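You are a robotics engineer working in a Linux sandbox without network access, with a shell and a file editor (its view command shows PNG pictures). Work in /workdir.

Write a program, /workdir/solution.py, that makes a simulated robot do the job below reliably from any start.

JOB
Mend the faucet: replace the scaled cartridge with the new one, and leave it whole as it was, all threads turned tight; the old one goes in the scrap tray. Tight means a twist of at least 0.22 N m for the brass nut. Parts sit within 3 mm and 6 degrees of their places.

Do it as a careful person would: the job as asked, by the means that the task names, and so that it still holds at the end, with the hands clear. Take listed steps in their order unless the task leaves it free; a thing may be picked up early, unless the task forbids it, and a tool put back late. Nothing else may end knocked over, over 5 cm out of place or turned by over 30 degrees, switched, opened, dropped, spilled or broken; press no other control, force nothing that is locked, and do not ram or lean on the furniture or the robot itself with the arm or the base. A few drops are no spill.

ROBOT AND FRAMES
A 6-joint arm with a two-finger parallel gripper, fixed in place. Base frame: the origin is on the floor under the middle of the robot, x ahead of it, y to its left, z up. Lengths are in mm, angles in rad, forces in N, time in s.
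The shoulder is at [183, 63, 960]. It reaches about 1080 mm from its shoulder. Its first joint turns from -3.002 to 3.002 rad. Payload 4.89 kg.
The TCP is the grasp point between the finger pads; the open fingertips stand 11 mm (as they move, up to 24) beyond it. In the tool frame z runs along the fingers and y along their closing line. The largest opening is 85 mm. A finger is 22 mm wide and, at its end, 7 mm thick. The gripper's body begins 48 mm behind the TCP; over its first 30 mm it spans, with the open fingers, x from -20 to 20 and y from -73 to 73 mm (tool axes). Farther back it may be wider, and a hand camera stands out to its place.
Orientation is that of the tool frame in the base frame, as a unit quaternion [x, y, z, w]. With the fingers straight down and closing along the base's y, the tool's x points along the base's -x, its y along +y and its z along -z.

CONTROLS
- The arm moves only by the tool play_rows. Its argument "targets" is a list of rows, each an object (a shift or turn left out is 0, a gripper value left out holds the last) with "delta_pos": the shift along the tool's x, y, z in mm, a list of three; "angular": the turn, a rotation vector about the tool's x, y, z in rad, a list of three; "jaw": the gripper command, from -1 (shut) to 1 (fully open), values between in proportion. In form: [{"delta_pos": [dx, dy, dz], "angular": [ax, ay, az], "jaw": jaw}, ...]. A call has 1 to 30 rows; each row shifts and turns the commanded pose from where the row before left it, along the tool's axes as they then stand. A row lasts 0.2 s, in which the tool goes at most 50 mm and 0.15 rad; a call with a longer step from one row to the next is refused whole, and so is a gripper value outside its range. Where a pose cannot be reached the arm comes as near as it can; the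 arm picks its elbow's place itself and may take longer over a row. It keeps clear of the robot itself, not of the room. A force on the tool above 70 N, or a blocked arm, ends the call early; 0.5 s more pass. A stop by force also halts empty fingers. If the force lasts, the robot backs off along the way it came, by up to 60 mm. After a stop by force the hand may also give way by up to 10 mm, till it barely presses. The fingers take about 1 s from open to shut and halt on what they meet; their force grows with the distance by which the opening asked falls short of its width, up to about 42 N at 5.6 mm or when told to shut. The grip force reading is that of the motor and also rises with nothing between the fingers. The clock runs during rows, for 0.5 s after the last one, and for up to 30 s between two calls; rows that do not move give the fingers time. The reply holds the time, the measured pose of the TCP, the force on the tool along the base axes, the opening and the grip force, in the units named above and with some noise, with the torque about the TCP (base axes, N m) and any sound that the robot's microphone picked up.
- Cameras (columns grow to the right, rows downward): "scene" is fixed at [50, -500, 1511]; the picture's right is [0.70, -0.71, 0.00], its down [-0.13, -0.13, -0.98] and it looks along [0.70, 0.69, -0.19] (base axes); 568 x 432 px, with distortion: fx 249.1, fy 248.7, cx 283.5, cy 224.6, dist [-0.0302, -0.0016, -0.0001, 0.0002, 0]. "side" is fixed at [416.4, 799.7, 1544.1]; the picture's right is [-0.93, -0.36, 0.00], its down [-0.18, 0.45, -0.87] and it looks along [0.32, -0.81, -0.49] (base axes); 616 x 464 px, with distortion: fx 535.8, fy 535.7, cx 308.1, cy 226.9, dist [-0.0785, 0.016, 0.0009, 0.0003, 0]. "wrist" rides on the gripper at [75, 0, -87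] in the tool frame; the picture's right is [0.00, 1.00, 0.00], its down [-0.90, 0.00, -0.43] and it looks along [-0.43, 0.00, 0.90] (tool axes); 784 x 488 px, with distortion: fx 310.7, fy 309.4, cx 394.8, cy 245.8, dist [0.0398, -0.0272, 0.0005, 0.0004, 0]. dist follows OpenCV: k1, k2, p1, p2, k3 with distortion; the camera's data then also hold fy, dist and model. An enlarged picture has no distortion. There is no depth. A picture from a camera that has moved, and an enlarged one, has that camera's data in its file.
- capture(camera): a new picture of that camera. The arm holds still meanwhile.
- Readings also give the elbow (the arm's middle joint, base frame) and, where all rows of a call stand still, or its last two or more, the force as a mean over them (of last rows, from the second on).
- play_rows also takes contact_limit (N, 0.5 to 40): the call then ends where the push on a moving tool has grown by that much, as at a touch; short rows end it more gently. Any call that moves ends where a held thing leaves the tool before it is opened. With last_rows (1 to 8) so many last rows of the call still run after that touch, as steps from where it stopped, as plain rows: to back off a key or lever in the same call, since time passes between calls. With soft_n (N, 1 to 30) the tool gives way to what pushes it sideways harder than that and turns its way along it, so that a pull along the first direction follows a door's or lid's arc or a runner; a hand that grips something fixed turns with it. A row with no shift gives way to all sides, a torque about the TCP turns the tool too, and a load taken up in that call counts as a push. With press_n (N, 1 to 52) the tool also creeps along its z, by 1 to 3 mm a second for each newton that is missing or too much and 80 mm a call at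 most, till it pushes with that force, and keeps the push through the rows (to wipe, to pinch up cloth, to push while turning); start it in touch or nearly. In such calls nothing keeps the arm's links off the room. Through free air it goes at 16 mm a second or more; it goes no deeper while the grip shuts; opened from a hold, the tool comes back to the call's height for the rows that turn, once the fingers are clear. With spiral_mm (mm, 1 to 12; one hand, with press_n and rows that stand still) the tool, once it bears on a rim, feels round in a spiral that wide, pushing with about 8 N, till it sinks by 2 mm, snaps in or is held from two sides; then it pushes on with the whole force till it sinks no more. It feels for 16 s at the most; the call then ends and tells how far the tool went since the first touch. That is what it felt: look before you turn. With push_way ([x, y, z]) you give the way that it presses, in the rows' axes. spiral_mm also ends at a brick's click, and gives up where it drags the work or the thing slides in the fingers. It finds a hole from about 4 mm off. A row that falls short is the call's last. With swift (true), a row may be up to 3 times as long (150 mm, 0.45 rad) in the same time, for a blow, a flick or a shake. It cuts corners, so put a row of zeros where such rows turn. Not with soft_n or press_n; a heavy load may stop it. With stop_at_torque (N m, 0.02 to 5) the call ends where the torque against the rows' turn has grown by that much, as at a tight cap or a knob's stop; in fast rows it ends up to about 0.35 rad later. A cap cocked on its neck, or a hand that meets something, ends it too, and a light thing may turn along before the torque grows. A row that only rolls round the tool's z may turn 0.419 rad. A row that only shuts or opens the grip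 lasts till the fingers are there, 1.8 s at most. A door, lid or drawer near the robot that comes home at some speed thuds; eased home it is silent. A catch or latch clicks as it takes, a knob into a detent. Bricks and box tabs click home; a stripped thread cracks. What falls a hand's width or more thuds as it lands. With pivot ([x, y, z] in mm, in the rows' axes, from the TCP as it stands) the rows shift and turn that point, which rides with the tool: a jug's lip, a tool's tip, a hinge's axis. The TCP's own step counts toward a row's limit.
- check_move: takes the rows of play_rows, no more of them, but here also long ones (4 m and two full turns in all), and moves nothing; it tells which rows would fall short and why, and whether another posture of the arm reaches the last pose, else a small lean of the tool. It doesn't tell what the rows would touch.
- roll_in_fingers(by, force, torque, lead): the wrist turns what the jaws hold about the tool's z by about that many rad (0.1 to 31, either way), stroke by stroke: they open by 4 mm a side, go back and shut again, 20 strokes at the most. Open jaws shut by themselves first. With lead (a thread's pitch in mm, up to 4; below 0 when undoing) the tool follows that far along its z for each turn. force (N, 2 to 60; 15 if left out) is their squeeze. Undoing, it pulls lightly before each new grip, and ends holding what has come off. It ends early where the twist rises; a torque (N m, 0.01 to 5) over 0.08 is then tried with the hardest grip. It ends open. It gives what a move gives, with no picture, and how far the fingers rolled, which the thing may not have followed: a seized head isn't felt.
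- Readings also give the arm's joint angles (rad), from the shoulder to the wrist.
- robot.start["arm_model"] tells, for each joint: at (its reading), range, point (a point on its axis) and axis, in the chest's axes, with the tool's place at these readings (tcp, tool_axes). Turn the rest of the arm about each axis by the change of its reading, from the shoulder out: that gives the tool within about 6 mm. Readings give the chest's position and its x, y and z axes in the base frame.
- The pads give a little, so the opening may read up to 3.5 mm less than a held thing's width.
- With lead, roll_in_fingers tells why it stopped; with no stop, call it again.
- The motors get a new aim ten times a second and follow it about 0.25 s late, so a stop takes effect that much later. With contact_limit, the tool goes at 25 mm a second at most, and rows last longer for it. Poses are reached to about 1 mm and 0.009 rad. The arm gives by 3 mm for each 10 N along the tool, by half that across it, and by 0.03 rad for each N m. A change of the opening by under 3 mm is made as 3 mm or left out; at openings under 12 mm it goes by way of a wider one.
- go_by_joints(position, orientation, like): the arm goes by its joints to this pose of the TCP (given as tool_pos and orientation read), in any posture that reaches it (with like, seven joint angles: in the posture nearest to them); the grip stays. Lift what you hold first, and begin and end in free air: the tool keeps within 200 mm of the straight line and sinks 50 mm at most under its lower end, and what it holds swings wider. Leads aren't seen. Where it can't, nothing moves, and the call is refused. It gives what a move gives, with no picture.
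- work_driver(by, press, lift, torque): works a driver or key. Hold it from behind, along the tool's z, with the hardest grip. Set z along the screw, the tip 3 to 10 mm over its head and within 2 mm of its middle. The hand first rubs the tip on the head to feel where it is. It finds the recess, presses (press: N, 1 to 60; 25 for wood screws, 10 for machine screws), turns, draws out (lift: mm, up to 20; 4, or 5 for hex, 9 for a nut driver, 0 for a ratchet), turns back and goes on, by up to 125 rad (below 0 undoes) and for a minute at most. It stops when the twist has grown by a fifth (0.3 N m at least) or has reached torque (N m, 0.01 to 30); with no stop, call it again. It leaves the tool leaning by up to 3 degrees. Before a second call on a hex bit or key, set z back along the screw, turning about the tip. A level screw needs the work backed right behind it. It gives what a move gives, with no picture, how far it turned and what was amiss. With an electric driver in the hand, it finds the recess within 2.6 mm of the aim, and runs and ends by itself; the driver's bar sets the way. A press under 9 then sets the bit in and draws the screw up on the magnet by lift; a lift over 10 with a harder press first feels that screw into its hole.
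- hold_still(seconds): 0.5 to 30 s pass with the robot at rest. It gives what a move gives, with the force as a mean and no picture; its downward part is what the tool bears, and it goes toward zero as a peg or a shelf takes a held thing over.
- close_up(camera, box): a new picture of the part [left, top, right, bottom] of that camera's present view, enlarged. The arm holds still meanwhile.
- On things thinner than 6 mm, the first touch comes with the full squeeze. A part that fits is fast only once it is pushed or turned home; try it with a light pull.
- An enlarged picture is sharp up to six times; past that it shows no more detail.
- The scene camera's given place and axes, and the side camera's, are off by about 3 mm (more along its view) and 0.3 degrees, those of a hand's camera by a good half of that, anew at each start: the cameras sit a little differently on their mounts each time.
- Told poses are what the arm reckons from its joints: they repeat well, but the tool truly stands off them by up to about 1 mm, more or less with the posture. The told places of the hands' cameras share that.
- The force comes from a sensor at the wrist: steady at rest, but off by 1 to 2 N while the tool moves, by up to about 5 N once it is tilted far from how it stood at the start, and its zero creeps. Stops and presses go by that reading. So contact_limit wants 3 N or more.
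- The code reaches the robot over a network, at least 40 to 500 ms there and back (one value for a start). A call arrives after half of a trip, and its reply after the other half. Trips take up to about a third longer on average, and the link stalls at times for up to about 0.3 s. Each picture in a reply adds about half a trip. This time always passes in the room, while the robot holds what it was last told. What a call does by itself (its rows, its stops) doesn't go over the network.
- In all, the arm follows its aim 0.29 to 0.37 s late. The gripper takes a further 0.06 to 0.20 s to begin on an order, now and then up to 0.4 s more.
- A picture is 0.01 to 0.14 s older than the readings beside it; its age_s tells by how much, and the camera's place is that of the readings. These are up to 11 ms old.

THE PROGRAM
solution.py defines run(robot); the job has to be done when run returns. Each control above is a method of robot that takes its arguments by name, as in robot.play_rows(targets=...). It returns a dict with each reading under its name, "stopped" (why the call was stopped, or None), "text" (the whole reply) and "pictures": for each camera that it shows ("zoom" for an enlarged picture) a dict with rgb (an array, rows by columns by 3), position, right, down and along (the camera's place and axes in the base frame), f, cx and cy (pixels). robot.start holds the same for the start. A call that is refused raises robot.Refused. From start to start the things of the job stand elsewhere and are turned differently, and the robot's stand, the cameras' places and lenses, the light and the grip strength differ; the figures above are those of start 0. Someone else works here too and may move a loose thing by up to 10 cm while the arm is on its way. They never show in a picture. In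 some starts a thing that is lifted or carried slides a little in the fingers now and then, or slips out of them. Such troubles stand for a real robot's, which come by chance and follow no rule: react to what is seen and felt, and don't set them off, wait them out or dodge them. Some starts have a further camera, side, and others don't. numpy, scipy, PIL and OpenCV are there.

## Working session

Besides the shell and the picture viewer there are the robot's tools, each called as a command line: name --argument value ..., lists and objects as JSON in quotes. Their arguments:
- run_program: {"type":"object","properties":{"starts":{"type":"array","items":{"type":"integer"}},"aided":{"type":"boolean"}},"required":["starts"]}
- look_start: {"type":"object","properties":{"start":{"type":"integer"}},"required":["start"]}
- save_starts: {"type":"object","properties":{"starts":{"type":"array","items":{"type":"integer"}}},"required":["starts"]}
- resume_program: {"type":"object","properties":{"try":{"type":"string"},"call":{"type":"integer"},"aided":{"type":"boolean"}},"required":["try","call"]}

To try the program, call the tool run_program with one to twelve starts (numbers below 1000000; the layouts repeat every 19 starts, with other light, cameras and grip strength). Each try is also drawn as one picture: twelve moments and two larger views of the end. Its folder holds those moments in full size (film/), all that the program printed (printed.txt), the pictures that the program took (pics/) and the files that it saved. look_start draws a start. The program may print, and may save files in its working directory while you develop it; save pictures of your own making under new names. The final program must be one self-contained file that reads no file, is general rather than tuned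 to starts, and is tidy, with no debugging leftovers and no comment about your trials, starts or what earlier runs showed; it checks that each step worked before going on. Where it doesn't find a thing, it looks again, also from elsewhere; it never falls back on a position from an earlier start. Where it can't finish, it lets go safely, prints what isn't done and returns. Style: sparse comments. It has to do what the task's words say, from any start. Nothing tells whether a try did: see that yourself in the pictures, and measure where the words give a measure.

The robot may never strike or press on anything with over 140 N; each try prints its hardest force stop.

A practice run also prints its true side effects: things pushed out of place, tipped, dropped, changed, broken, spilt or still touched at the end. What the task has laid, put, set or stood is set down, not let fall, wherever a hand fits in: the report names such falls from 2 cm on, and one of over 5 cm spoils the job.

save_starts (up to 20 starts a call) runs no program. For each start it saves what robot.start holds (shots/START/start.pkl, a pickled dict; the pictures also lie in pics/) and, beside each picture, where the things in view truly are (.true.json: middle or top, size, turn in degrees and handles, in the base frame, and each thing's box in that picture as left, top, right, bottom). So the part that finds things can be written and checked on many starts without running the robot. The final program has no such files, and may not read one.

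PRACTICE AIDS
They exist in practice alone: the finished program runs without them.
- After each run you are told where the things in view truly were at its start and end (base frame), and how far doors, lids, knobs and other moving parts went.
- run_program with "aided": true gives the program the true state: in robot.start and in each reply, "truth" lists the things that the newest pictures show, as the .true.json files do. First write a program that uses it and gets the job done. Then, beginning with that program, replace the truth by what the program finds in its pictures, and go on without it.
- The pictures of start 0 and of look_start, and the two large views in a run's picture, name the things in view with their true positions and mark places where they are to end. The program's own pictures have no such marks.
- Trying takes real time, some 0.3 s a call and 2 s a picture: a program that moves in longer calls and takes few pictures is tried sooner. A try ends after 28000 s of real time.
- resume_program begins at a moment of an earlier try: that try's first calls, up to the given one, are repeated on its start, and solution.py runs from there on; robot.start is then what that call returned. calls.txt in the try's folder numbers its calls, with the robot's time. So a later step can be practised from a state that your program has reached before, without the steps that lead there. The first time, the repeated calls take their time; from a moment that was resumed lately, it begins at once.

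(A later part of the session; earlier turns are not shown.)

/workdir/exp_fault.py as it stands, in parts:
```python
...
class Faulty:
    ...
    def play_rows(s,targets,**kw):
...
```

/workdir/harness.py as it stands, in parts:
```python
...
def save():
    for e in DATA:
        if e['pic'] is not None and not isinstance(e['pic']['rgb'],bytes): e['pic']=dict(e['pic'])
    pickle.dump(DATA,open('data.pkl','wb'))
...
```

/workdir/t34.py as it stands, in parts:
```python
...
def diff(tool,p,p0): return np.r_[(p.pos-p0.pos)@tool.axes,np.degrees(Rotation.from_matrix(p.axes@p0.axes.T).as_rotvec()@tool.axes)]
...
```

run_program --starts '[201,202,203,204,205,206,207,208,209,210,211,212]'

```text
start 201: the program ran to its end; ended at 672 s after 311 calls; force stops 0; side effects: none; picture: runs/055_start201/film.png
truly, at the start (base frame, mm): new cartridge middle [735.0, 373.0, 917.0], turned -155.0 degrees; faucet dome middle [626.0, 527.0, 990.0], turned -45.0 degrees; faucet lever middle [602.0, 551.0, 1034.0], turned -45.0 degrees; scaled cartridge middle [626.0, 527.0, 995.0], turned -45.0 degrees; scrap tray top [392.0, 739.0, 884.0], turned 45.0 degrees
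truly, at the end (base frame, mm): new cartridge middle [626.0, 527.0, 995.0], turned -22.0 degrees; faucet dome middle [626.0, 527.0, 990.0], turned -46.0 degrees; faucet lever middle [601.0, 550.0, 1034.0], turned -45.0 degrees; scaled cartridge middle [399.0, 745.0, 921.0], turned -30.0 degrees; scrap tray top [392.0, 739.0, 884.0], turned 45.0 degrees
truly, parts that move: left batten screw slides from 0 (shut) to 22 (open) mm: 22 at the start, 22 to 22 on the way, 22 at the end; charged battery gauge button slides from 0 (shut) to 2 (open) mm: -0 at the start, -0 to -0 on the way, -0 at the end; left cleat screw slides from 0 (shut) to 22 (open) mm: 0 at the start, 0 to 0 on the way, 0 at the end; middle cleat screw slides from 0 (shut) to 22 (open) mm: 0 at the start, 0 to 0 on the way, 0 at the end; glue gun trigger slides from 0 (shut) to 12 (open) mm: -0 at the start, -0 to -0 on the way, -0 at the end; impact driver chuck turns from 0 (shut) to 360 (open) degrees: 0 at the start, 0 to 0 on the way, 0 at the end; glue gun switch turns from -25 (shut) to 25 (open) degrees: -25 at the start, -25 to -25 on the way, -25 at the end; vice jaw slides from 0 (shut) to 80 (open) mm: -0 at the start, -0 to -0 on the way, -0 at the end
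The faucet is mended.

start 202: the program ran to its end; ended at 610 s after 327 calls; force stops 0; side effects: none; picture: runs/055_start202/film.png
truly, at the start (base frame, mm): new cartridge middle [630.0, -286.0, 917.0], turned -93.0 degrees; faucet dome middle [665.0, -70.0, 990.0], turned -90.0 degrees; faucet lever middle [665.0, -37.0, 1034.0], turned -90.0 degrees; scrap tray top [650.0, 245.0, 884.0], turned 0.0 degrees; scrap tray middle [650.0, 245.0, 894.0], turned 0.0 degrees; kitchen faucet middle [665.0, -5.0, 942.0], turned -90.0 degrees
truly, at the end (base frame, mm): new cartridge middle [664.0, -71.0, 995.0], turned -4.0 degrees; faucet dome middle [665.0, -70.0, 990.0], turned -90.0 degrees; faucet lever middle [665.0, -37.0, 1034.0], turned -91.0 degrees; scaled cartridge middle [671.0, 245.0, 921.0], turned -90.0 degrees; scrap tray top [650.0, 245.0, 884.0], turned 0.0 degrees; kitchen faucet middle [665.0, -6.0, 942.0], turned -90.0 degrees
truly, parts that move: left batten screw slides from 0 (shut) to 22 (open) mm: 22 at the start, 22 to 22 on the way, 22 at the end; left cleat screw slides from 0 (shut) to 22 (open) mm: 0 at the start, 0 to 0 on the way, 0 at the end; middle cleat screw slides from 0 (shut) to 22 (open) mm: 0 at the start, 0 to 0 on the way, 0 at the end; glue gun trigger slides from 0 (shut) to 12 (open) mm: -0 at the start, -0 to -0 on the way, -0 at the end; impact driver chuck turns from 0 (shut) to 360 (open) degrees: 0 at the start, 0 to 0 on the way, 0 at the end; cordless drill chuck turns from 0 (shut) to 360 (open) degrees: 0 at the start, 0 to 0 on the way, 0 at the end; impact driver trigger slides from 0 (shut) to 7 (open) mm: -0 at the start, -0 to -0 on the way, -0 at the end; vice jaw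 slides from 0 (shut) to 80 (open) mm: -0 at the start, -0 to -0 on the way, -0 at the end
Trying again: the lever slipped out of the fingers
The faucet is mended.

start 203: the program ran to its end; ended at 649 s after 344 calls; force stops 0; side effects: none; picture: runs/055_start203/film.png
truly, at the start (base frame, mm): new cartridge middle [619.0, 458.0, 917.0], turned -67.0 degrees; faucet dome middle [626.0, 598.0, 990.0], turned -45.0 degrees; faucet lever middle [602.0, 621.0, 1034.0], turned -45.0 degrees; scaled cartridge middle [626.0, 598.0, 995.0], turned -45.0 degrees; scrap tray top [392.0, 810.0, 884.0], turned 45.0 degrees
truly, at the end (base frame, mm): new cartridge middle [625.0, 596.0, 995.0], turned -90.0 degrees; faucet dome middle [625.0, 595.0, 990.0], turned -46.0 degrees; faucet lever middle [601.0, 620.0, 1034.0], turned -46.0 degrees; scaled cartridge middle [378.0, 795.0, 921.0], turned -30.0 degrees; scrap tray top [392.0, 810.0, 884.0], turned 45.0 degrees
truly, parts that move: left batten screw slides from 0 (shut) to 22 (open) mm: 22 at the start, 22 to 22 on the way, 22 at the end; charged battery gauge button slides from 0 (shut) to 2 (open) mm: -0 at the start, -0 to -0 on the way, -0 at the end; glue gun trigger slides from 0 (shut) to 12 (open) mm: -0 at the start, -0 to -0 on the way, -0 at the end; impact driver chuck turns from 0 (shut) to 360 (open) degrees: 0 at the start, 0 to 0 on the way, 0 at the end; glue gun switch turns from -25 (shut) to 25 (open) degrees: -25 at the start, -25 to -25 on the way, -25 at the end; left cleat screw slides from 0 (shut) to 22 (open) mm: 0 at the start, 0 to 0 on the way, 0 at the end; middle cleat screw slides from 0 (shut) to 22 (open) mm: 0 at the start, 0 to 0 on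 the way, 0 at the end; vice jaw slides from 0 (shut) to 80 (open) mm: -0 at the start, -0 to -0 on the way, -0 at the end
Trying again: the brass nut is no longer where it was
The faucet is mended.

start 204: the program ran to its end; ended at 726 s after 326 calls; force stops 0; side effects: none; picture: runs/055_start204/film.png
truly, at the start (base frame, mm): new cartridge middle [694.0, 258.0, 917.0], turned 135.0 degrees; faucet dome middle [626.0, 456.0, 990.0], turned -45.0 degrees; faucet lever middle [602.0, 480.0, 1034.0], turned -45.0 degrees; scaled cartridge middle [626.0, 456.0, 995.0], turned -45.0 degrees; scrap tray top [392.0, 668.0, 884.0], turned 45.0 degrees
truly, at the end (base frame, mm): new cartridge middle [625.0, 455.0, 995.0], turned -82.0 degrees; faucet dome middle [624.0, 455.0, 990.0], turned 102.0 degrees; faucet lever middle [601.0, 479.0, 1034.0], turned -46.0 degrees; scaled cartridge middle [399.0, 676.0, 921.0], turned -31.0 degrees; scrap tray top [392.0, 668.0, 884.0], turned 45.0 degrees; kitchen faucet middle [580.0, 502.0, 942.0], turned -46.0 degrees
truly, parts that move: left batten screw slides from 0 (shut) to 22 (open) mm: 22 at the start, 22 to 22 on the way, 22 at the end; glue gun trigger slides from 0 (shut) to 12 (open) mm: -0 at the start, -0 to -0 on the way, -0 at the end; impact driver chuck turns from 0 (shut) to 360 (open) degrees: 0 at the start, 0 to 0 on the way, 0 at the end; glue gun switch turns from -25 (shut) to 25 (open) degrees: -25 at the start, -25 to -25 on the way, -25 at the end; impact driver trigger slides from 0 (shut) to 7 (open) mm: -0 at the start, -0 to -0 on the way, -0 at the end; left cleat screw slides from 0 (shut) to 22 (open) mm: 0 at the start, 0 to 0 on the way,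 0 at the end; middle cleat screw slides from 0 (shut) to 22 (open) mm: 0 at the start, 0 to 0 on the way, 0 at the end; vice jaw slides from 0 (shut) to 80 (open) mm: -0 at the start, -0 to -0 on the way, -0 at the end
Trying again: the dome is no longer where it was
The faucet is mended.

start 205: the program ran to its end; ended at 621 s after 312 calls; force stops 0; side effects: none; picture: runs/055_start205/film.png
truly, at the start (base frame, mm): new cartridge middle [709.0, 366.0, 917.0], turned 54.0 degrees; faucet dome middle [661.0, 492.0, 990.0], turned -45.0 degrees; faucet lever middle [637.0, 515.0, 1034.0], turned -45.0 degrees; scaled cartridge middle [661.0, 492.0, 995.0], turned -45.0 degrees; scrap tray top [428.0, 704.0, 884.0], turned 45.0 degrees
truly, at the end (base frame, mm): new cartridge middle [661.0, 491.0, 995.0], turned -176.0 degrees; faucet dome middle [661.0, 491.0, 990.0], turned -44.0 degrees; faucet lever middle [637.0, 515.0, 1034.0], turned -45.0 degrees; scaled cartridge middle [442.0, 719.0, 921.0], turned -29.0 degrees; scrap tray top [428.0, 704.0, 884.0], turned 45.0 degrees
truly, parts that move: left batten screw slides from 0 (shut) to 22 (open) mm: 22 at the start, 22 to 22 on the way, 22 at the end; glue gun trigger slides from 0 (shut) to 12 (open) mm: -0 at the start, -0 to -0 on the way, -0 at the end; impact driver chuck turns from 0 (shut) to 360 (open) degrees: 0 at the start, 0 to 0 on the way, 0 at the end; impact driver trigger slides from 0 (shut) to 7 (open) mm: -0 at the start, -0 to -0 on the way, -0 at the end; left cleat screw slides from 0 (shut) to 22 (open) mm: 0 at the start, 0 to 0 on the way, 0 at the end; middle cleat screw slides from 0 (shut) to 22 (open) mm: 0 at the start, 0 to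 0 on the way, 0 at the end; vice jaw slides from 0 (shut) to 80 (open) mm: -0 at the start, -0 to -0 on the way, -0 at the end; vice screw bar turns from 0 (shut) to 200 (open) degrees: -0 at the start, -0 to -0 on the way, -0 at the end
The faucet is mended.

start 206: the program ran to its end; ended at 751 s after 375 calls; force stops 0; side effects: none; picture: runs/055_start206/film.png
truly, at the start (base frame, mm): new cartridge middle [727.0, 494.0, 917.0], turned 104.0 degrees; faucet dome middle [555.0, 598.0, 990.0], turned -45.0 degrees; faucet lever middle [531.0, 621.0, 1034.0], turned -45.0 degrees; scrap tray top [322.0, 810.0, 884.0], turned 45.0 degrees
truly, at the end (base frame, mm): new cartridge middle [555.0, 597.0, 995.0], turned -121.0 degrees; faucet dome middle [554.0, 596.0, 990.0], turned -48.0 degrees; faucet lever middle [531.0, 621.0, 1034.0], turned -46.0 degrees; scaled cartridge middle [306.0, 795.0, 921.0], turned -31.0 degrees; scrap tray top [322.0, 810.0, 884.0], turned 45.0 degrees
truly, parts that move: left batten screw slides from 0 (shut) to 22 (open) mm: 22 at the start, 22 to 22 on the way, 22 at the end; left cleat screw slides from 0 (shut) to 22 (open) mm: 0 at the start, 0 to 0 on the way, 0 at the end; middle cleat screw slides from 0 (shut) to 22 (open) mm: 0 at the start, 0 to 0 on the way, 0 at the end; glue gun trigger slides from 0 (shut) to 12 (open) mm: -0 at the start, -0 to -0 on the way, -0 at the end; impact driver chuck turns from 0 (shut) to 360 (open) degrees: 0 at the start, 0 to 0 on the way, 0 at the end; glue gun switch turns from -25 (shut) to 25 (open) degrees: -25 at the start, -25 to -25 on the way, -25 at the end; glue gun battery gauge button slides from 0 (shut) to 2 (open) mm: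 -0 at the start, -0 to -0 on the way, -0 at the end; right cleat screw slides from 0 (shut) to 22 (open) mm: 0 at the start, 0 to 0 on the way, 0 at the end
Trying again: the lever slipped out of the fingers
Trying again: the new cartridge slipped out of the fingers
The faucet is mended.

start 207: the program ran to its end; ended at 565 s after 313 calls; force stops 0; side effects: none; picture: runs/055_start207/film.png
truly, at the start (base frame, mm): new cartridge middle [786.0, 444.0, 917.0], turned -170.0 degrees; faucet dome middle [661.0, 492.0, 990.0], turned -45.0 degrees; faucet lever middle [637.0, 515.0, 1034.0], turned -45.0 degrees; scaled cartridge middle [661.0, 492.0, 995.0], turned -45.0 degrees; scrap tray top [428.0, 704.0, 884.0], turned 45.0 degrees
truly, at the end (base frame, mm): new cartridge middle [661.0, 491.0, 995.0], turned -36.0 degrees; faucet dome middle [661.0, 490.0, 990.0], turned -45.0 degrees; faucet lever middle [637.0, 515.0, 1034.0], turned -46.0 degrees; scaled cartridge middle [441.0, 717.0, 921.0], turned -30.0 degrees; scrap tray top [428.0, 704.0, 884.0], turned 45.0 degrees
truly, parts that move: left batten screw slides from 0 (shut) to 22 (open) mm: 22 at the start, 22 to 22 on the way, 22 at the end; impact driver chuck turns from 0 (shut) to 360 (open) degrees: 0 at the start, 0 to 0 on the way, 0 at the end; glue gun trigger slides from 0 (shut) to 12 (open) mm: -0 at the start, -0 to -0 on the way, -0 at the end; left cleat screw slides from 0 (shut) to 22 (open) mm: 0 at the start, 0 to 0 on the way, 0 at the end; middle cleat screw slides from 0 (shut) to 22 (open) mm: 0 at the start, 0 to 0 on the way, 0 at the end; vice jaw slides from 0 (shut) to 80 (open) mm: -0 at the start, -0 to -0 on the way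, -0 at the end; vice screw bar turns from 0 (shut) to 200 (open) degrees: -0 at the start, -0 to -0 on the way, -0 at the end; right cleat screw slides from 0 (shut) to 22 (open) mm: 0 at the start, 0 to 0 on the way, 0 at the end
The faucet is mended.

start 208: the program ran to its end; ended at 647 s after 331 calls; force stops 0; side effects: none; picture: runs/055_start208/film.png
truly, at the start (base frame, mm): new cartridge middle [828.0, 390.0, 917.0], turned 6.0 degrees; faucet dome middle [661.0, 491.0, 990.0], turned -45.0 degrees; faucet lever middle [637.0, 515.0, 1034.0], turned -45.0 degrees; scrap tray top [428.0, 704.0, 884.0], turned 45.0 degrees; vice screw bar middle [39.0, 675.0, 926.0], turned to -0.0 degrees (shut 0.0, open 200.0)
truly, at the end (base frame, mm): new cartridge middle [660.0, 490.0, 995.0], turned 141.0 degrees; faucet dome middle [660.0, 490.0, 990.0], turned -46.0 degrees; faucet lever middle [637.0, 515.0, 1034.0], turned -46.0 degrees; scaled cartridge middle [441.0, 718.0, 921.0], turned -30.0 degrees; scrap tray top [428.0, 704.0, 884.0], turned 45.0 degrees
truly, parts that move: vice screw bar turns from 0 (shut) to 200 (open) degrees: -0 at the start, -0 to -0 on the way, -0 at the end; vice jaw slides from 0 (shut) to 80 (open) mm: -0 at the start, -0 to -0 on the way, -0 at the end; left batten screw slides from 0 (shut) to 22 (open) mm: 22 at the start, 22 to 22 on the way, 22 at the end; left cleat screw slides from 0 (shut) to 22 (open) mm: 0 at the start, 0 to 0 on the way, 0 at the end; middle cleat screw slides from 0 (shut) to 22 (open) mm: 0 at the start, 0 to 0 on the way, 0 at the end; glue gun trigger slides from 0 (shut) to 12 (open) mm: -0 at the start, -0 to -0 on the way, -0 at the end; impact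 driver chuck turns from 0 (shut) to 360 (open) degrees: 0 at the start, 0 to 0 on the way, 0 at the end; glue gun switch turns from -25 (shut) to 25 (open) degrees: -25 at the start, -25 to -25 on the way, -25 at the end
The faucet is mended.

start 209: the program ran to its end; ended at 636 s after 318 calls; force stops 0; side effects: none; picture: runs/055_start209/film.png
truly, at the start (base frame, mm): new cartridge middle [738.0, -242.0, 917.0], turned 56.0 degrees; faucet dome middle [815.0, -70.0, 990.0], turned -90.0 degrees; faucet lever middle [815.0, -37.0, 1034.0], turned -90.0 degrees; scaled cartridge middle [815.0, -70.0, 995.0], turned -90.0 degrees; scrap tray top [800.0, 245.0, 884.0], turned 0.0 degrees
truly, at the end (base frame, mm): new cartridge middle [815.0, -71.0, 995.0], turned 144.0 degrees; faucet dome middle [815.0, -70.0, 990.0], turned -90.0 degrees; faucet lever middle [815.0, -37.0, 1034.0], turned -91.0 degrees; scaled cartridge middle [821.0, 245.0, 921.0], turned -91.0 degrees; scrap tray top [800.0, 245.0, 884.0], turned 0.0 degrees; kitchen faucet middle [815.0, -6.0, 942.0], turned -91.0 degrees
truly, parts that move: left batten screw slides from 0 (shut) to 22 (open) mm: 22 at the start, 22 to 22 on the way, 22 at the end; middle cleat screw slides from 0 (shut) to 22 (open) mm: 0 at the start, 0 to 0 on the way, 0 at the end; glue gun trigger slides from 0 (shut) to 12 (open) mm: -0 at the start, -0 to -0 on the way, -0 at the end; impact driver chuck turns from 0 (shut) to 360 (open) degrees: 0 at the start, 0 to 0 on the way, 0 at the end; glue gun switch turns from -25 (shut) to 25 (open) degrees: -25 at the start, -25 to -25 on the way, -25 at the end; impact driver trigger slides from 0 (shut) to 7 (open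) mm: -0 at the start, -0 to -0 on the way, -0 at the end; left cleat screw slides from 0 (shut) to 22 (open) mm: 0 at the start, 0 to 0 on the way, 0 at the end; vice jaw slides from 0 (shut) to 80 (open) mm: -0 at the start, -0 to -0 on the way, -0 at the end
The faucet is mended.

start 210: the program ran to its end; ended at 693 s after 336 calls; force stops 0; side effects: none; picture: runs/055_start210/film.png
truly, at the start (base frame, mm): new cartridge middle [810.0, -197.0, 917.0], turned 142.0 degrees; faucet dome middle [765.0, -70.0, 990.0], turned -90.0 degrees; faucet lever middle [765.0, -36.0, 1034.0], turned -90.0 degrees; scrap tray top [750.0, 245.0, 884.0], turned 0.0 degrees
truly, at the end (base frame, mm): new cartridge middle [765.0, -71.0, 995.0], turned -133.0 degrees; faucet dome middle [765.0, -70.0, 990.0], turned -90.0 degrees; faucet lever middle [764.0, -36.0, 1034.0], turned -90.0 degrees; scaled cartridge middle [771.0, 245.0, 921.0], turned -87.0 degrees; scrap tray top [750.0, 245.0, 884.0], turned 0.0 degrees; kitchen faucet middle [765.0, -5.0, 942.0], turned -91.0 degrees
truly, parts that move: left batten screw slides from 0 (shut) to 22 (open) mm: 22 at the start, 22 to 22 on the way, 22 at the end; glue gun trigger slides from 0 (shut) to 12 (open) mm: -0 at the start, -0 to -0 on the way, -0 at the end; right cleat screw slides from 0 (shut) to 22 (open) mm: 0 at the start, 0 to 0 on the way, 0 at the end; impact driver chuck turns from 0 (shut) to 360 (open) degrees: 0 at the start, 0 to 0 on the way, 0 at the end; glue gun switch turns from -25 (shut) to 25 (open) degrees: -25 at the start, -25 to -25 on the way, -25 at the end; impact driver trigger slides from 0 (shut) to 7 (open) mm: -0 at the start, -0 to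 -0 on the way, -0 at the end; left cleat screw slides from 0 (shut) to 22 (open) mm: 0 at the start, 0 to 0 on the way, 0 at the end; middle cleat screw slides from 0 (shut) to 22 (open) mm: 0 at the start, 0 to 0 on the way, 0 at the end
The faucet is mended.

start 211: the program ran to its end; ended at 604 s after 316 calls; force stops 0; side effects: none; picture: runs/055_start211/film.png
truly, at the start (base frame, mm): new cartridge middle [756.0, 399.0, 917.0], turned -156.0 degrees; faucet dome middle [661.0, 492.0, 990.0], turned -45.0 degrees; faucet lever middle [637.0, 515.0, 1034.0], turned -45.0 degrees; scaled cartridge middle [661.0, 492.0, 995.0], turned -45.0 degrees; scrap tray top [428.0, 704.0, 884.0], turned 45.0 degrees
truly, at the end (base frame, mm): new cartridge middle [661.0, 491.0, 995.0], turned -22.0 degrees; faucet dome middle [661.0, 491.0, 990.0], turned -43.0 degrees; faucet lever middle [637.0, 515.0, 1034.0], turned -45.0 degrees; scaled cartridge middle [442.0, 717.0, 921.0], turned -28.0 degrees; scrap tray top [428.0, 704.0, 884.0], turned 45.0 degrees
truly, parts that move: left batten screw slides from 0 (shut) to 22 (open) mm: 22 at the start, 22 to 22 on the way, 22 at the end; left cleat screw slides from 0 (shut) to 22 (open) mm: 0 at the start, 0 to 0 on the way, 0 at the end; middle cleat screw slides from 0 (shut) to 22 (open) mm: 0 at the start, 0 to 0 on the way, 0 at the end; glue gun trigger slides from 0 (shut) to 12 (open) mm: -0 at the start, -0 to -0 on the way, -0 at the end; impact driver chuck turns from 0 (shut) to 360 (open) degrees: 0 at the start, 0 to 0 on the way, 0 at the end; glue gun switch turns from -25 (shut) to 25 (open) degrees: -25 at the start, -25 to -25 on the way, -25 at the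 end; vice jaw slides from 0 (shut) to 80 (open) mm: -0 at the start, -0 to -0 on the way, -0 at the end; vice screw bar turns from 0 (shut) to 200 (open) degrees: -0 at the start, -0 to -0 on the way, -0 at the end
The faucet is mended.

start 212: the program ran to its end; ended at 609 s after 311 calls; force stops 0; side effects: none; picture: runs/055_start212/film.png
truly, at the start (base frame, mm): new cartridge middle [721.0, 461.0, 917.0], turned -66.0 degrees; faucet dome middle [590.0, 492.0, 990.0], turned -45.0 degrees; faucet lever middle [566.0, 515.0, 1034.0], turned -45.0 degrees; scrap tray top [357.0, 704.0, 884.0], turned 45.0 degrees
truly, at the end (base frame, mm): new cartridge middle [591.0, 491.0, 995.0], turned 70.0 degrees; faucet dome middle [590.0, 491.0, 990.0], turned -45.0 degrees; faucet lever middle [567.0, 515.0, 1033.0], turned -45.0 degrees; scaled cartridge middle [364.0, 712.0, 921.0], turned -30.0 degrees; scrap tray top [357.0, 704.0, 884.0], turned 45.0 degrees; kitchen faucet middle [545.0, 537.0, 942.0], turned -45.0 degrees
truly, parts that move: vice jaw slides from 0 (shut) to 80 (open) mm: -0 at the start, -0 to -0 on the way, -0 at the end; vice screw bar turns from 0 (shut) to 200 (open) degrees: -0 at the start, -0 to -0 on the way, -0 at the end; left batten screw slides from 0 (shut) to 22 (open) mm: 22 at the start, 22 to 22 on the way, 22 at the end; charged battery gauge button slides from 0 (shut) to 2 (open) mm: -0 at the start, -0 to -0 on the way, -0 at the end; left cleat screw slides from 0 (shut) to 22 (open) mm: 0 at the start, 0 to 0 on the way, 0 at the end; glue gun trigger slides from 0 (shut) to 12 (open) mm: -0 at the start, -0 to -0 on the way, -0 at the end; impact driver chuck turns from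 0 (shut) to 360 (open) degrees: 0 at the start, 0 to 0 on the way, 0 at the end; middle cleat screw slides from 0 (shut) to 22 (open) mm: 0 at the start, 0 to 0 on the way, 0 at the end
The faucet is mended.
```

```bash
cd /workdir; cmp core.py solution.py && echo same; ls runs | tail -14; ls runs/055_start204 runs/055_start204/film; for s in 201 202 203 204 205 206 207 208 209 210 211 212; do echo "$s: $(tr '\n' '|' < runs/055_start$s/printed.txt)"; done; head -c 1500 runs/055_start204/calls.txt; grep -n "open(\|truth\|import \|#" solution.py
```

```text
same
054_start1
054_start11
055_start201
055_start202
055_start203
055_start204
055_start205
055_start206
055_start207
055_start208
055_start209
055_start210
055_start211
055_start212
runs/055_start204:
calls.txt
film
film.png
pics
printed.txt
solution.py

runs/055_start204/film:
00_0s.png
01_25s.png
02_63s.png
03_92s.png
04_122s.png
05_174s.png
06_231s.png
07_320s.png
08_395s.png
09_497s.png
10_684s.png
11_726s.png
201: The faucet is mended.|
202: Trying again: the lever slipped out of the fingers|The faucet is mended.|
203: Trying again: the brass nut is no longer where it was|The faucet is mended.|
204: Trying again: the dome is no longer where it was|The faucet is mended.|
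205: The faucet is mended.|
206: Trying again: the lever slipped out of the fingers|Trying again: the new cartridge slipped out of the fingers|The faucet is mended.|
207: The faucet is mended.|
208: The faucet is mended.|
209: The faucet is mended.|
210: The faucet is mended.|
211: The faucet is mended.|
212: The faucet is mended.|
1 1.1 s play_rows
2 4.0 s play_rows
3 4.3 s capture
4 6.1 s play_rows
5 6.5 s close_up
6 9.3 s play_rows
7 9.6 s close_up
8 11.7 s play_rows
9 12.0 s close_up
10 17.1 s play_rows
11 17.5 s close_up
12 21.1 s play_rows
13 21.5 s close_up
14 25.1 s play_rows
15 25.5 s close_up
16 29.2 s play_rows
17 29.5 s close_up
18 32.1 s play_rows
19 35.6 s play_rows
20 36.8 s play_rows
21 39.3 s play_rows
22 40.7 s play_rows
23 45.4 s play_rows
24 45.8 s capture
25 48.8 s play_rows
26 49.2 s capture
27 51.5 s play_rows
28 51.8 s capture
29 55.2 s play_rows
30 55.6 s close_up
31 57.9 s play_rows
32 58.2 s close_up
33 61.1 s play_rows
34 63.2 s play_rows
35 64.4 s play_rows
36 64.8 s close_up
37 67.0 s play_rows
38 68.4 s play_rows
39 71.4 s play_rows
40 72.7 s play_rows
41 76.2 s play_rows
42 78.7 s play_rows
43 84.0 s play_rows
44 85.9 s play_rows
45 92.3 s play_rows
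46 94.1 s play_rows
47 94.5 s close_up
48 96.4 s play_rows
49 101.6 s play_rows
50 103.3 s play_rows
51 105.1 s play_rows
52 105.4 s close_up
53 107.7 s play_rows
54 112.0 s play_rows
55 113.8 s play_rows
56 114.2 s close_up
57 116.3 s play_rows
58 117.8 s play_rows
59 119.0 s play_rows
60 122.3 s play_rows
61 124.6 s play_rows
62 129.8 s play_rows
63 131.1 s play_rows
64 132.9 s play_rows
65 136.3 s play_rows
66 138.2 s play_rows
67 138.5 s close_up
68 140.5 s play_rows
69 145.8 s play_rows
70 147.4 s play_rows
71 149.2 s play_rows
72 149.5 s close_up
73 151.8 s play_rows
74 155.3 s play_rows
75 157.0 s play_rows
76 157.3 s c2:from contextlib import suppress
3:from functools import cached_property, partial
4:from itertools import islice, product
6:import cv2
7:import numpy as np
8:from scipy.optimize import least_squares
9:from scipy.spatial.transform import Rotation
294:        # Edges amid the slab's speckles count for little.
1179:            if again:  # a sideways nudge lets it settle differently
```

View /workdir/runs/055_start204/film.png

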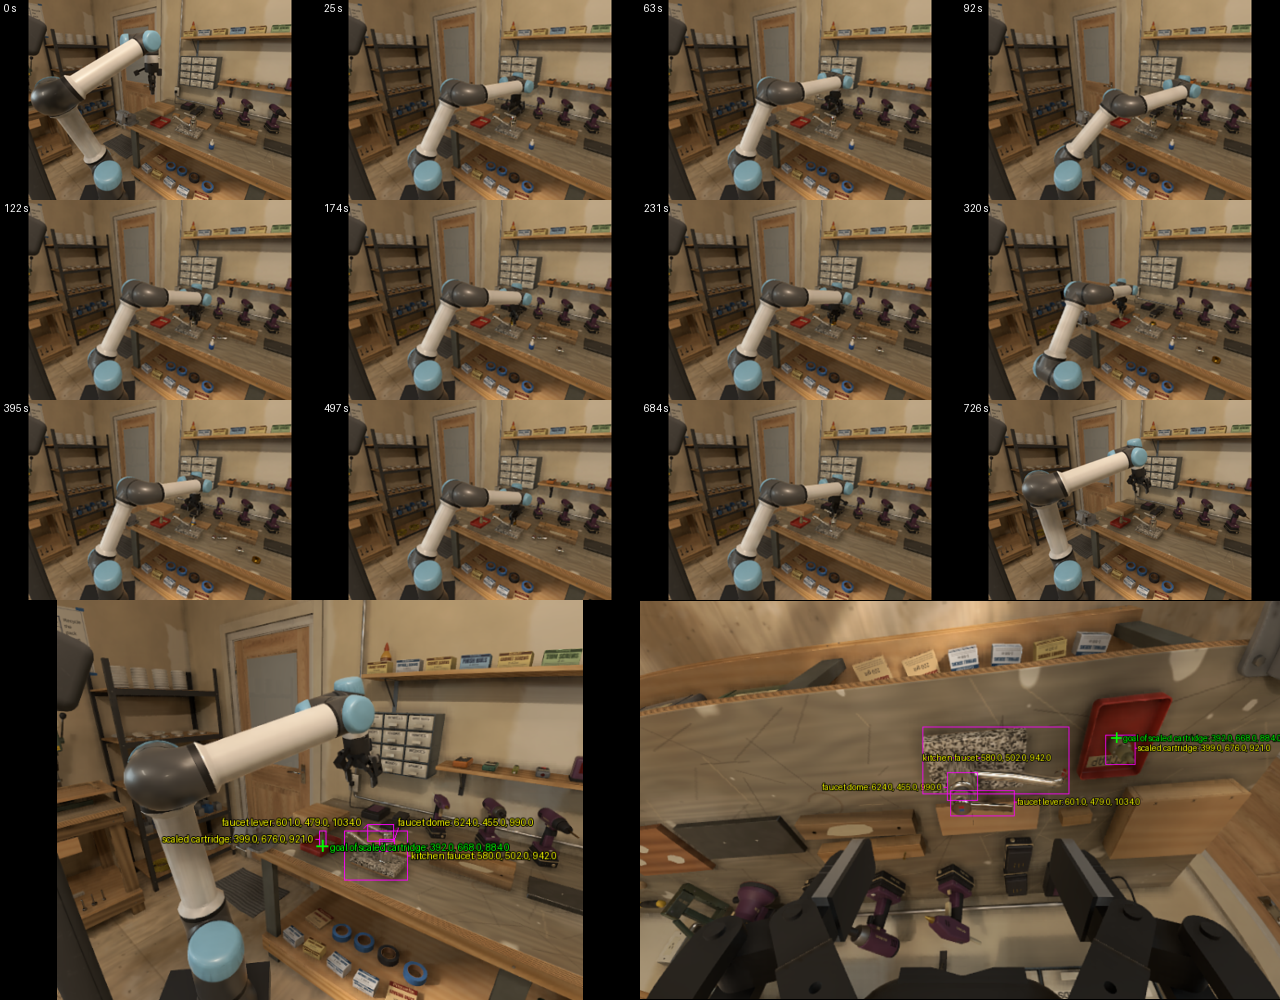

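```bash
cd /workdir; ls runs/055_start204/pics | grep png | tr '\n' ' '; echo; cat > /tmp/m.py <<'EOF'
import glob
from PIL import Image, ImageDraw
fs=sorted(glob.glob('/workdir/runs/055_start204/pics/*zoom*.png'))
fs=fs[7:]
W,H=300,187; cols=5
rows=(len(fs)+cols-1)//cols
im=Image.new('RGB',(W*cols,H*rows))
for i,f in enumerate(fs):
    t=Image.open(f).convert('RGB').resize((W,H)); ImageDraw.Draw(t).text((3,3),f.split('/')[-1][:3],fill=(255,255,0)); im.paste(t,(i%cols*W,i//cols*H))
im.save('/workdir/my/check204.png'); print(im.size)
EOF
python /tmp/m.py
cat > /tmp/c.py <<'EOF'
import numpy as np
for s in range(201,213):
    L=[l.split() for l in open(f'/workdir/runs/055_start{s}/calls.txt') if l[0].isdigit()]
    t=np.array([float(l[1]) for l in L]); d=np.diff(t,prepend=0)
    runs=[];n=0
    for i,l in enumerate(L):
        if l[3]=='play_rows' and d[i]<1.55: n+=1
        else:
            if n>=15: runs.append((int(L[i-n][0]),int(L[i-1][0]),n))
            n=0
    print(s,runs, [round(x,1) for x in d[runs[-1][1]-4:runs[-1][1]+3]] if runs else '')
EOF
python /tmp/c.py
```

```text
000_scene.png 000_side.png 000_wrist.png 003_wrist.png 006_zoom.png 008_zoom.png 011_zoom.png 014_zoom.png 016_zoom.png 019_zoom.png 021_zoom.png 031_wrist.png 033_wrist.png 036_wrist.png 038_zoom.png 041_zoom.png 046_zoom.png 061_zoom.png 067_zoom.png 073_zoom.png 087_zoom.png 093_zoom.png 098_zoom.png 146_zoom.png 152_zoom.png 157_wrist.png 159_zoom.png 170_zoom.png 176_zoom.png 179_wrist.png 184_zoom.png 192_zoom.png 209_zoom.png 213_zoom.png 221_zoom.png 309_zoom.png 313_zoom.png 318_zoom.png 320_zoom.png 325_zoom.png 332_zoom.png 342_zoom.png 346_zoom.png 353_zoom.png 373_zoom.png 
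(1500, 1122)
201 [(214, 253, 40)] [np.float64(1.2), np.float64(1.3), np.float64(1.1), np.float64(1.2), np.float64(2.2), np.float64(1.8), np.float64(1.2)]
202 [(215, 249, 35)] [np.float64(0.9), np.float64(1.0), np.float64(0.9), np.float64(0.9), np.float64(1.7), np.float64(1.5), np.float64(1.0)]
203 [(247, 286, 40)] [np.float64(1.0), np.float64(0.9), np.float64(1.0), np.float64(1.0), np.float64(2.2), np.float64(1.6), np.float64(1.0)]
204 [(235, 258, 24)] [np.float64(1.3), np.float64(1.2), np.float64(1.4), np.float64(1.3), np.float64(2.0), np.float64(1.8), np.float64(1.3)]
205 [(216, 244, 29)] [np.float64(1.1), np.float64(1.0), np.float64(1.1), np.float64(1.0), np.float64(2.0), np.float64(1.0), np.float64(1.0)]
206 [(274, 316, 43)] [np.float64(1.0), np.float64(1.1), np.float64(1.0), np.float64(1.0), np.float64(2.0), np.float64(1.0), np.float64(2.3)]
207 [(218, 260, 43)] [np.float64(0.8), np.float64(1.1), np.float64(1.5), np.float64(0.9), np.float64(2.7), np.float64(1.2), np.float64(0.1)]
208 [(222, 243, 22), (245, 266, 22)] [np.float64(1.1), np.float64(1.0), np.float64(1.0), np.float64(1.0), np.float64(3.0), np.float64(1.6), np.float64(1.0)]
209 [(215, 259, 45)] [np.float64(1.1), np.float64(1.0), np.float64(1.1), np.float64(1.0), np.float64(2.3), np.float64(1.7), np.float64(1.1)]
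210 [(231, 275, 45)] [np.float64(1.1), np.float64(1.1), np.float64(1.0), np.float64(1.1), np.float64(1.9), np.float64(1.7), np.float64(1.1)]
211 [(219, 259, 41)] [np.float64(1.0), np.float64(0.9), np.float64(1.0), np.float64(1.3), np.float64(1.6), np.float64(1.0), np.float64(2.8)]
212 [(227, 251, 25)] [np.float64(1.0), np.float64(1.0), np.float64(1.0), np.float64(1.0), np.float64(2.3), np.float64(1.6), np.float64(1.0)]
```

View /workdir/my/check204.png

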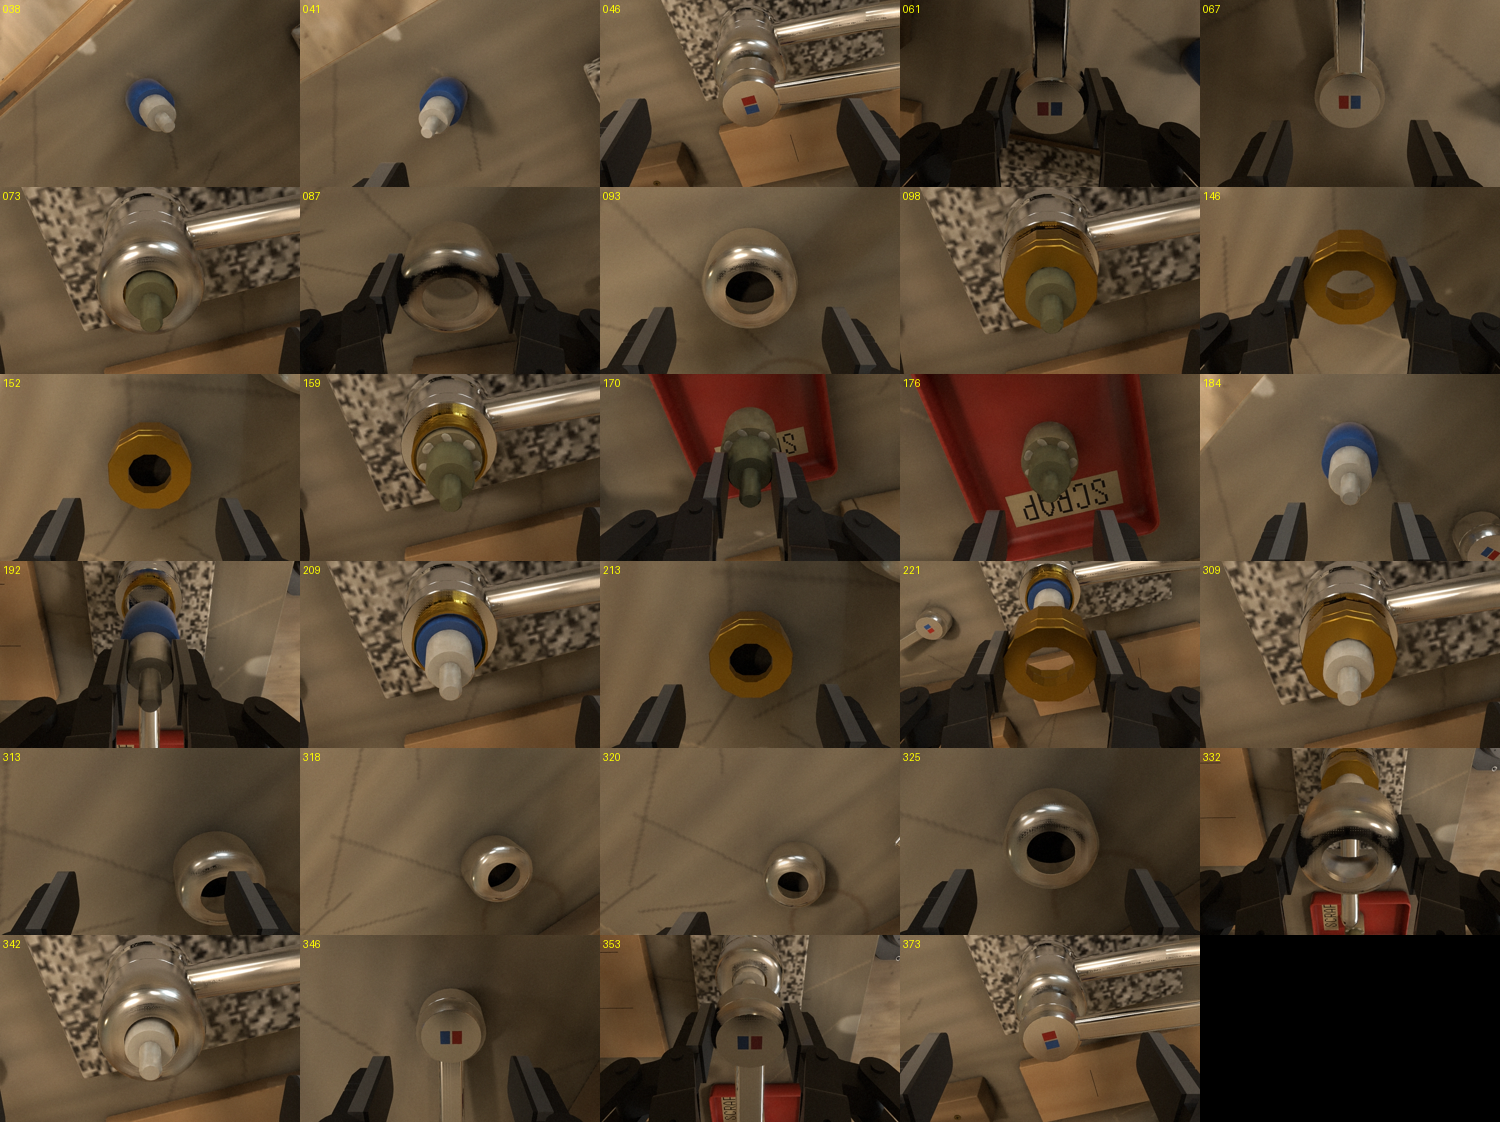

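```bash
cd /workdir; cat > exp_twist.py <<'EOF'
import numpy as np
def run(robot):
    s = robot.start
    held = np.mean([robot.play_rows(targets=[{}])['torque'][2] for _ in range(4)])
    print('opening', s['opening'], 'tcp z', s['tool_pos'][2], 'held twist %.2f' % held)
    robot.play_rows(targets=[{'jaw': 58 / 42.5 - 1}])
    zero = robot.hold_still(seconds=1)['torque'][2]
    robot.play_rows(targets=[{'jaw': -1}])
    back = [robot.play_rows(targets=[{'angular': [0, 0, -0.012]}])['torque'][2] - zero for _ in range(22)]
    print('zero %.2f' % zero, 'undoing:', ' '.join('%.2f' % -t for t in back))
EOF
printf "import sys; sys.path.insert(0,'/workdir')\nfrom exp_twist import run\n" > solution.py
```

```text
(no output)
```

resume_program --try "055_start204" --call 258

```text
start 204: the program ran to its end; ended at 621 s after 29 calls; force stops 0; side effects: faucet nut is still touched; picture: runs/056_start204/film.png
truly, at the start (base frame, mm): new cartridge middle [694.0, 258.0, 917.0], turned 135.0 degrees; faucet dome middle [626.0, 456.0, 990.0], turned -45.0 degrees; faucet lever middle [602.0, 480.0, 1034.0], turned -45.0 degrees; scaled cartridge middle [626.0, 456.0, 995.0], turned -45.0 degrees; scrap tray top [392.0, 668.0, 884.0], turned 45.0 degrees
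truly, at the end (base frame, mm): new cartridge middle [626.0, 455.0, 995.0], turned -82.0 degrees; faucet dome middle [865.0, 192.0, 896.0], turned -29.0 degrees; brass nut middle [625.0, 455.0, 987.0], turned 72.0 degrees; faucet lever middle [799.0, 344.0, 898.0], turned 150.0 degrees; scaled cartridge middle [399.0, 676.0, 921.0], turned -31.0 degrees; scrap tray top [392.0, 668.0, 884.0], turned 45.0 degrees; kitchen faucet middle [580.0, 502.0, 942.0], turned -45.0 degrees; toe kick panel middle [721.0, 622.0, 888.0], turned -45.0 degrees; charged battery gauge button middle [743.0, 737.0, 895.0], slid to -0.0 (shut 0.0, open 2.0); scrap tray middle [392.0, 668.0, 894.0], turned 45.0 degrees; glue block middle [573.0, 785.0, 897.0], turned -40.0 degrees; salvaged batten middle [947.0, 368.0, 899.0], turned -47.0 degrees; charged battery middle [776.0, 790.0, 906.0], turned -138.0 degrees; hanging cleat middle [1025.0, 446.0, 899.0], turned -43.0 degrees; glue gun trigger middle [996.0, 702.0, 1015.0], slid to -0.0 (shut 0.0, open 12.0); glue gun switch middle [997.0, 705.0, 959.0], turned to -25.0 degrees (shut -25.0, open 25.0)
truly, parts that move: glue gun trigger slides from 0 (shut) to 12 (open) mm: -0 at the start, -0 to -0 on the way, -0 at the end; impact driver chuck turns from 0 (shut) to 360 (open) degrees: 0 at the start, 0 to 0 on the way, 0 at the end; glue gun switch turns from -25 (shut) to 25 (open) degrees: -25 at the start, -25 to -25 on the way, -25 at the end; impact driver trigger slides from 0 (shut) to 7 (open) mm: -0 at the start, -0 to -0 on the way, -0 at the end; vice jaw slides from 0 (shut) to 80 (open) mm: -0 at the start, -0 to -0 on the way, -0 at the end; vice screw bar turns from 0 (shut) to 200 (open) degrees: -0 at the start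, -0 to -0 on the way, -0 at the end; charged battery gauge button slides from 0 (shut) to 2 (open) mm: -0 at the start, -0 to -0 on the way, -0 at the end
opening 46.8 tcp z 1002.1 held twist 0.49
zero 0.00 undoing: -0.41 0.04 0.17 0.23 0.53 0.26 0.50 0.49 0.65 0.83 0.89 0.84 0.70 0.60 0.67 0.58 0.54 0.46 0.29 0.31 0.18 0.16
```

resume_program --try "055_start201" --call 253

```text
start 201: the program ran to its end; ended at 587 s after 29 calls; force stops 0; side effects: faucet nut is still touched; picture: runs/057_start201/film.png
truly, at the start (base frame, mm): new cartridge middle [735.0, 373.0, 917.0], turned -155.0 degrees; faucet dome middle [626.0, 527.0, 990.0], turned -45.0 degrees; faucet lever middle [602.0, 551.0, 1034.0], turned -45.0 degrees; scaled cartridge middle [626.0, 527.0, 995.0], turned -45.0 degrees; scrap tray top [392.0, 739.0, 884.0], turned 45.0 degrees
truly, at the end (base frame, mm): new cartridge middle [626.0, 527.0, 995.0], turned -22.0 degrees; faucet dome middle [914.0, 193.0, 896.0], turned -150.0 degrees; brass nut middle [626.0, 527.0, 987.0], turned 44.0 degrees; faucet lever middle [833.0, 265.0, 898.0], turned 0.0 degrees; scaled cartridge middle [399.0, 745.0, 921.0], turned -30.0 degrees; scrap tray top [392.0, 739.0, 884.0], turned 45.0 degrees; kitchen faucet middle [580.0, 573.0, 942.0], turned -45.0 degrees; toe kick panel middle [721.0, 693.0, 888.0], turned -45.0 degrees; charged battery gauge button middle [743.0, 808.0, 895.0], slid to -0.0 (shut 0.0, open 2.0); scrap tray middle [392.0, 739.0, 894.0], turned 45.0 degrees; glue block middle [573.0, 856.0, 897.0], turned -40.0 degrees; salvaged batten middle [947.0, 439.0, 899.0], turned -47.0 degrees; charged battery middle [776.0, 861.0, 906.0],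 turned -138.0 degrees; hanging cleat middle [1025.0, 516.0, 899.0], turned -43.0 degrees; glue gun trigger middle [996.0, 773.0, 1015.0], slid to -0.0 (shut 0.0, open 12.0); glue gun switch middle [997.0, 776.0, 959.0], turned to -25.0 degrees (shut -25.0, open 25.0)
truly, parts that move: charged battery gauge button slides from 0 (shut) to 2 (open) mm: -0 at the start, -0 to -0 on the way, -0 at the end; glue gun trigger slides from 0 (shut) to 12 (open) mm: -0 at the start, -0 to -0 on the way, -0 at the end; impact driver chuck turns from 0 (shut) to 360 (open) degrees: 0 at the start, 0 to 0 on the way, 0 at the end; glue gun switch turns from -25 (shut) to 25 (open) degrees: -25 at the start, -25 to -25 on the way, -25 at the end; vice jaw slides from 0 (shut) to 80 (open) mm: -0 at the start, -0 to -0 on the way, -0 at the end; vice screw bar turns from 0 (shut) to 200 (open) degrees: -0 at the start, -0 to -0 on the way, -0 at the end
opening 46.8 tcp z 1001.8 held twist 0.48
zero 0.01 undoing: -0.31 -0.05 0.21 0.17 0.25 0.39 0.56 0.73 0.52 0.77 0.66 0.71 0.62 0.51 0.30 0.44 0.35 0.17 0.19 0.02 0.08 0.02
```

resume_program --try "055_start202" --call 249

```text
start 202: the program ran to its end; ended at 501 s after 29 calls; force stops 0; side effects: faucet nut is still touched; picture: runs/058_start202/film.png
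truly, at the start (base frame, mm): new cartridge middle [630.0, -286.0, 917.0], turned -93.0 degrees; faucet dome middle [665.0, -70.0, 990.0], turned -90.0 degrees; faucet lever middle [665.0, -37.0, 1034.0], turned -90.0 degrees; scrap tray top [650.0, 245.0, 884.0], turned 0.0 degrees; scrap tray middle [650.0, 245.0, 894.0], turned 0.0 degrees; kitchen faucet middle [665.0, -5.0, 942.0], turned -90.0 degrees
truly, at the end (base frame, mm): new cartridge middle [664.0, -71.0, 995.0], turned -4.0 degrees; faucet dome middle [714.0, -238.0, 896.0], turned -59.0 degrees; brass nut middle [664.0, -71.0, 987.0], turned -1.0 degrees; faucet lever middle [636.0, -438.0, 898.0], turned -30.0 degrees; scaled cartridge middle [671.0, 245.0, 921.0], turned -90.0 degrees; scrap tray top [650.0, 245.0, 884.0], turned 0.0 degrees; kitchen faucet middle [665.0, -6.0, 942.0], turned -90.0 degrees; toe kick panel middle [850.0, -20.0, 888.0], turned -90.0 degrees; left batten screw middle [834.0, -250.0, 910.0], slid to 22.0 (shut 0.0, open 22.0); charged battery gauge button middle [947.0, 45.0, 895.0], slid to -0.0 (shut 0.0, open 2.0); scrap tray middle [650.0, 245.0, 894.0], turned 0.0 degrees; glue block middle [860.0, 200.0, 897.0], turned -85.0 degrees; salvaged batten middle [830.0, -360.0, 899.0], turned -92.0 degrees; charged battery middle [1008.0, 60.0, 906.0], turned 177.0 degrees; hanging cleat middle [940.0, -360.0, 899.0], turned -88.0 degrees; glue gun trigger middle [1101.0, -158.0, 1015.0], slid to -0.0 (shut 0.0, open 12.0)
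truly, parts that move: left batten screw slides from 0 (shut) to 22 (open) mm: 22 at the start, 22 to 22 on the way, 22 at the end; glue gun trigger slides from 0 (shut) to 12 (open) mm: -0 at the start, -0 to -0 on the way, -0 at the end; impact driver chuck turns from 0 (shut) to 360 (open) degrees: 0 at the start, 0 to 0 on the way, 0 at the end; cordless drill chuck turns from 0 (shut) to 360 (open) degrees: 0 at the start, 0 to 0 on the way, 0 at the end; impact driver trigger slides from 0 (shut) to 7 (open) mm: -0 at the start, -0 to -0 on the way, -0 at the end; impact driver direction slider slides from 0 (shut) to 12 (open) mm: 6 at the start, 6 to 6 on the way, 6 at the end; vice jaw slides from 0 (shut) to 80 (open) mm: -0 at the start, -0 to -0 on the way, -0 at the end; vice screw bar turns from 0 (shut) to 200 (open) degrees: -0 at the start, -0 to -0 on the way, -0 at the end
opening 46.9 tcp z 999.9 held twist 0.41
zero -0.01 undoing: -0.09 0.23 0.26 0.57 0.56 0.69 0.74 0.68 0.67 0.56 0.48 0.53 0.35 0.35 0.36 0.17 0.18 0.17 0.14 0.08 0.06 0.04
```

resume_program --try "055_start203" --call 286

```text
start 203: the program ran to its end; ended at 575 s after 29 calls; force stops 0; side effects: faucet nut is still touched; picture: runs/059_start203/film.png
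truly, at the start (base frame, mm): new cartridge middle [619.0, 458.0, 917.0], turned -67.0 degrees; faucet dome middle [626.0, 598.0, 990.0], turned -45.0 degrees; faucet lever middle [602.0, 621.0, 1034.0], turned -45.0 degrees; scaled cartridge middle [626.0, 598.0, 995.0], turned -45.0 degrees; scrap tray top [392.0, 810.0, 884.0], turned 45.0 degrees
truly, at the end (base frame, mm): new cartridge middle [626.0, 597.0, 995.0], turned -89.0 degrees; faucet dome middle [817.0, 333.0, 896.0], turned -120.0 degrees; brass nut middle [626.0, 597.0, 987.0], turned -137.0 degrees; faucet lever middle [765.0, 412.0, 898.0], turned 30.0 degrees; scaled cartridge middle [378.0, 795.0, 921.0], turned -30.0 degrees; scrap tray top [392.0, 810.0, 884.0], turned 45.0 degrees; kitchen faucet middle [580.0, 643.0, 942.0], turned -45.0 degrees; toe kick panel middle [721.0, 764.0, 888.0], turned -45.0 degrees; charged battery gauge button middle [744.0, 878.0, 895.0], slid to -0.0 (shut 0.0, open 2.0); scrap tray middle [392.0, 810.0, 894.0], turned 45.0 degrees; glue block middle [573.0, 926.0, 897.0], turned -40.0 degrees; salvaged batten middle [948.0, 509.0, 899.0], turned -47.0 degrees; charged battery middle [776.0, 932.0, 906.0], turned -138.0 degrees; middle cleat screw middle [1025.0, 587.0, 932.0], slid to 0.0 (shut 0.0, open 22.0); hanging cleat middle [1025.0, 587.0, 899.0], turned -43.0 degrees; glue gun trigger middle [996.0, 844.0, 1015.0], slid to -0.0 (shut 0.0, open 12.0)
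truly, parts that move: charged battery gauge button slides from 0 (shut) to 2 (open) mm: -0 at the start, -0 to -0 on the way, -0 at the end; glue gun trigger slides from 0 (shut) to 12 (open) mm: -0 at the start, -0 to -0 on the way, -0 at the end; impact driver chuck turns from 0 (shut) to 360 (open) degrees: 0 at the start, 0 to 0 on the way, 0 at the end; glue gun switch turns from -25 (shut) to 25 (open) degrees: -25 at the start, -25 to -25 on the way, -25 at the end; vice jaw slides from 0 (shut) to 80 (open) mm: -0 at the start, -0 to -0 on the way, -0 at the end; vice screw bar turns from 0 (shut) to 200 (open) degrees: -0 at the start, -0 to -0 on the way, -0 at the end; impact driver trigger slides from 0 (shut) to 7 (open) mm: -0 at the start, -0 to -0 on the way, -0 at the end; middle cleat screw slides from 0 (shut) to 22 (open) mm: 0 at the start, 0 to 0 on the way, 0 at the end
opening 46.8 tcp z 998.8 held twist 0.40
zero 0.00 undoing: -0.32 0.03 0.18 0.42 0.53 0.57 0.70 0.77 0.67 0.71 0.64 0.63 0.64 0.55 0.40 0.30 0.38 0.28 0.17 0.16 0.12 0.10
```

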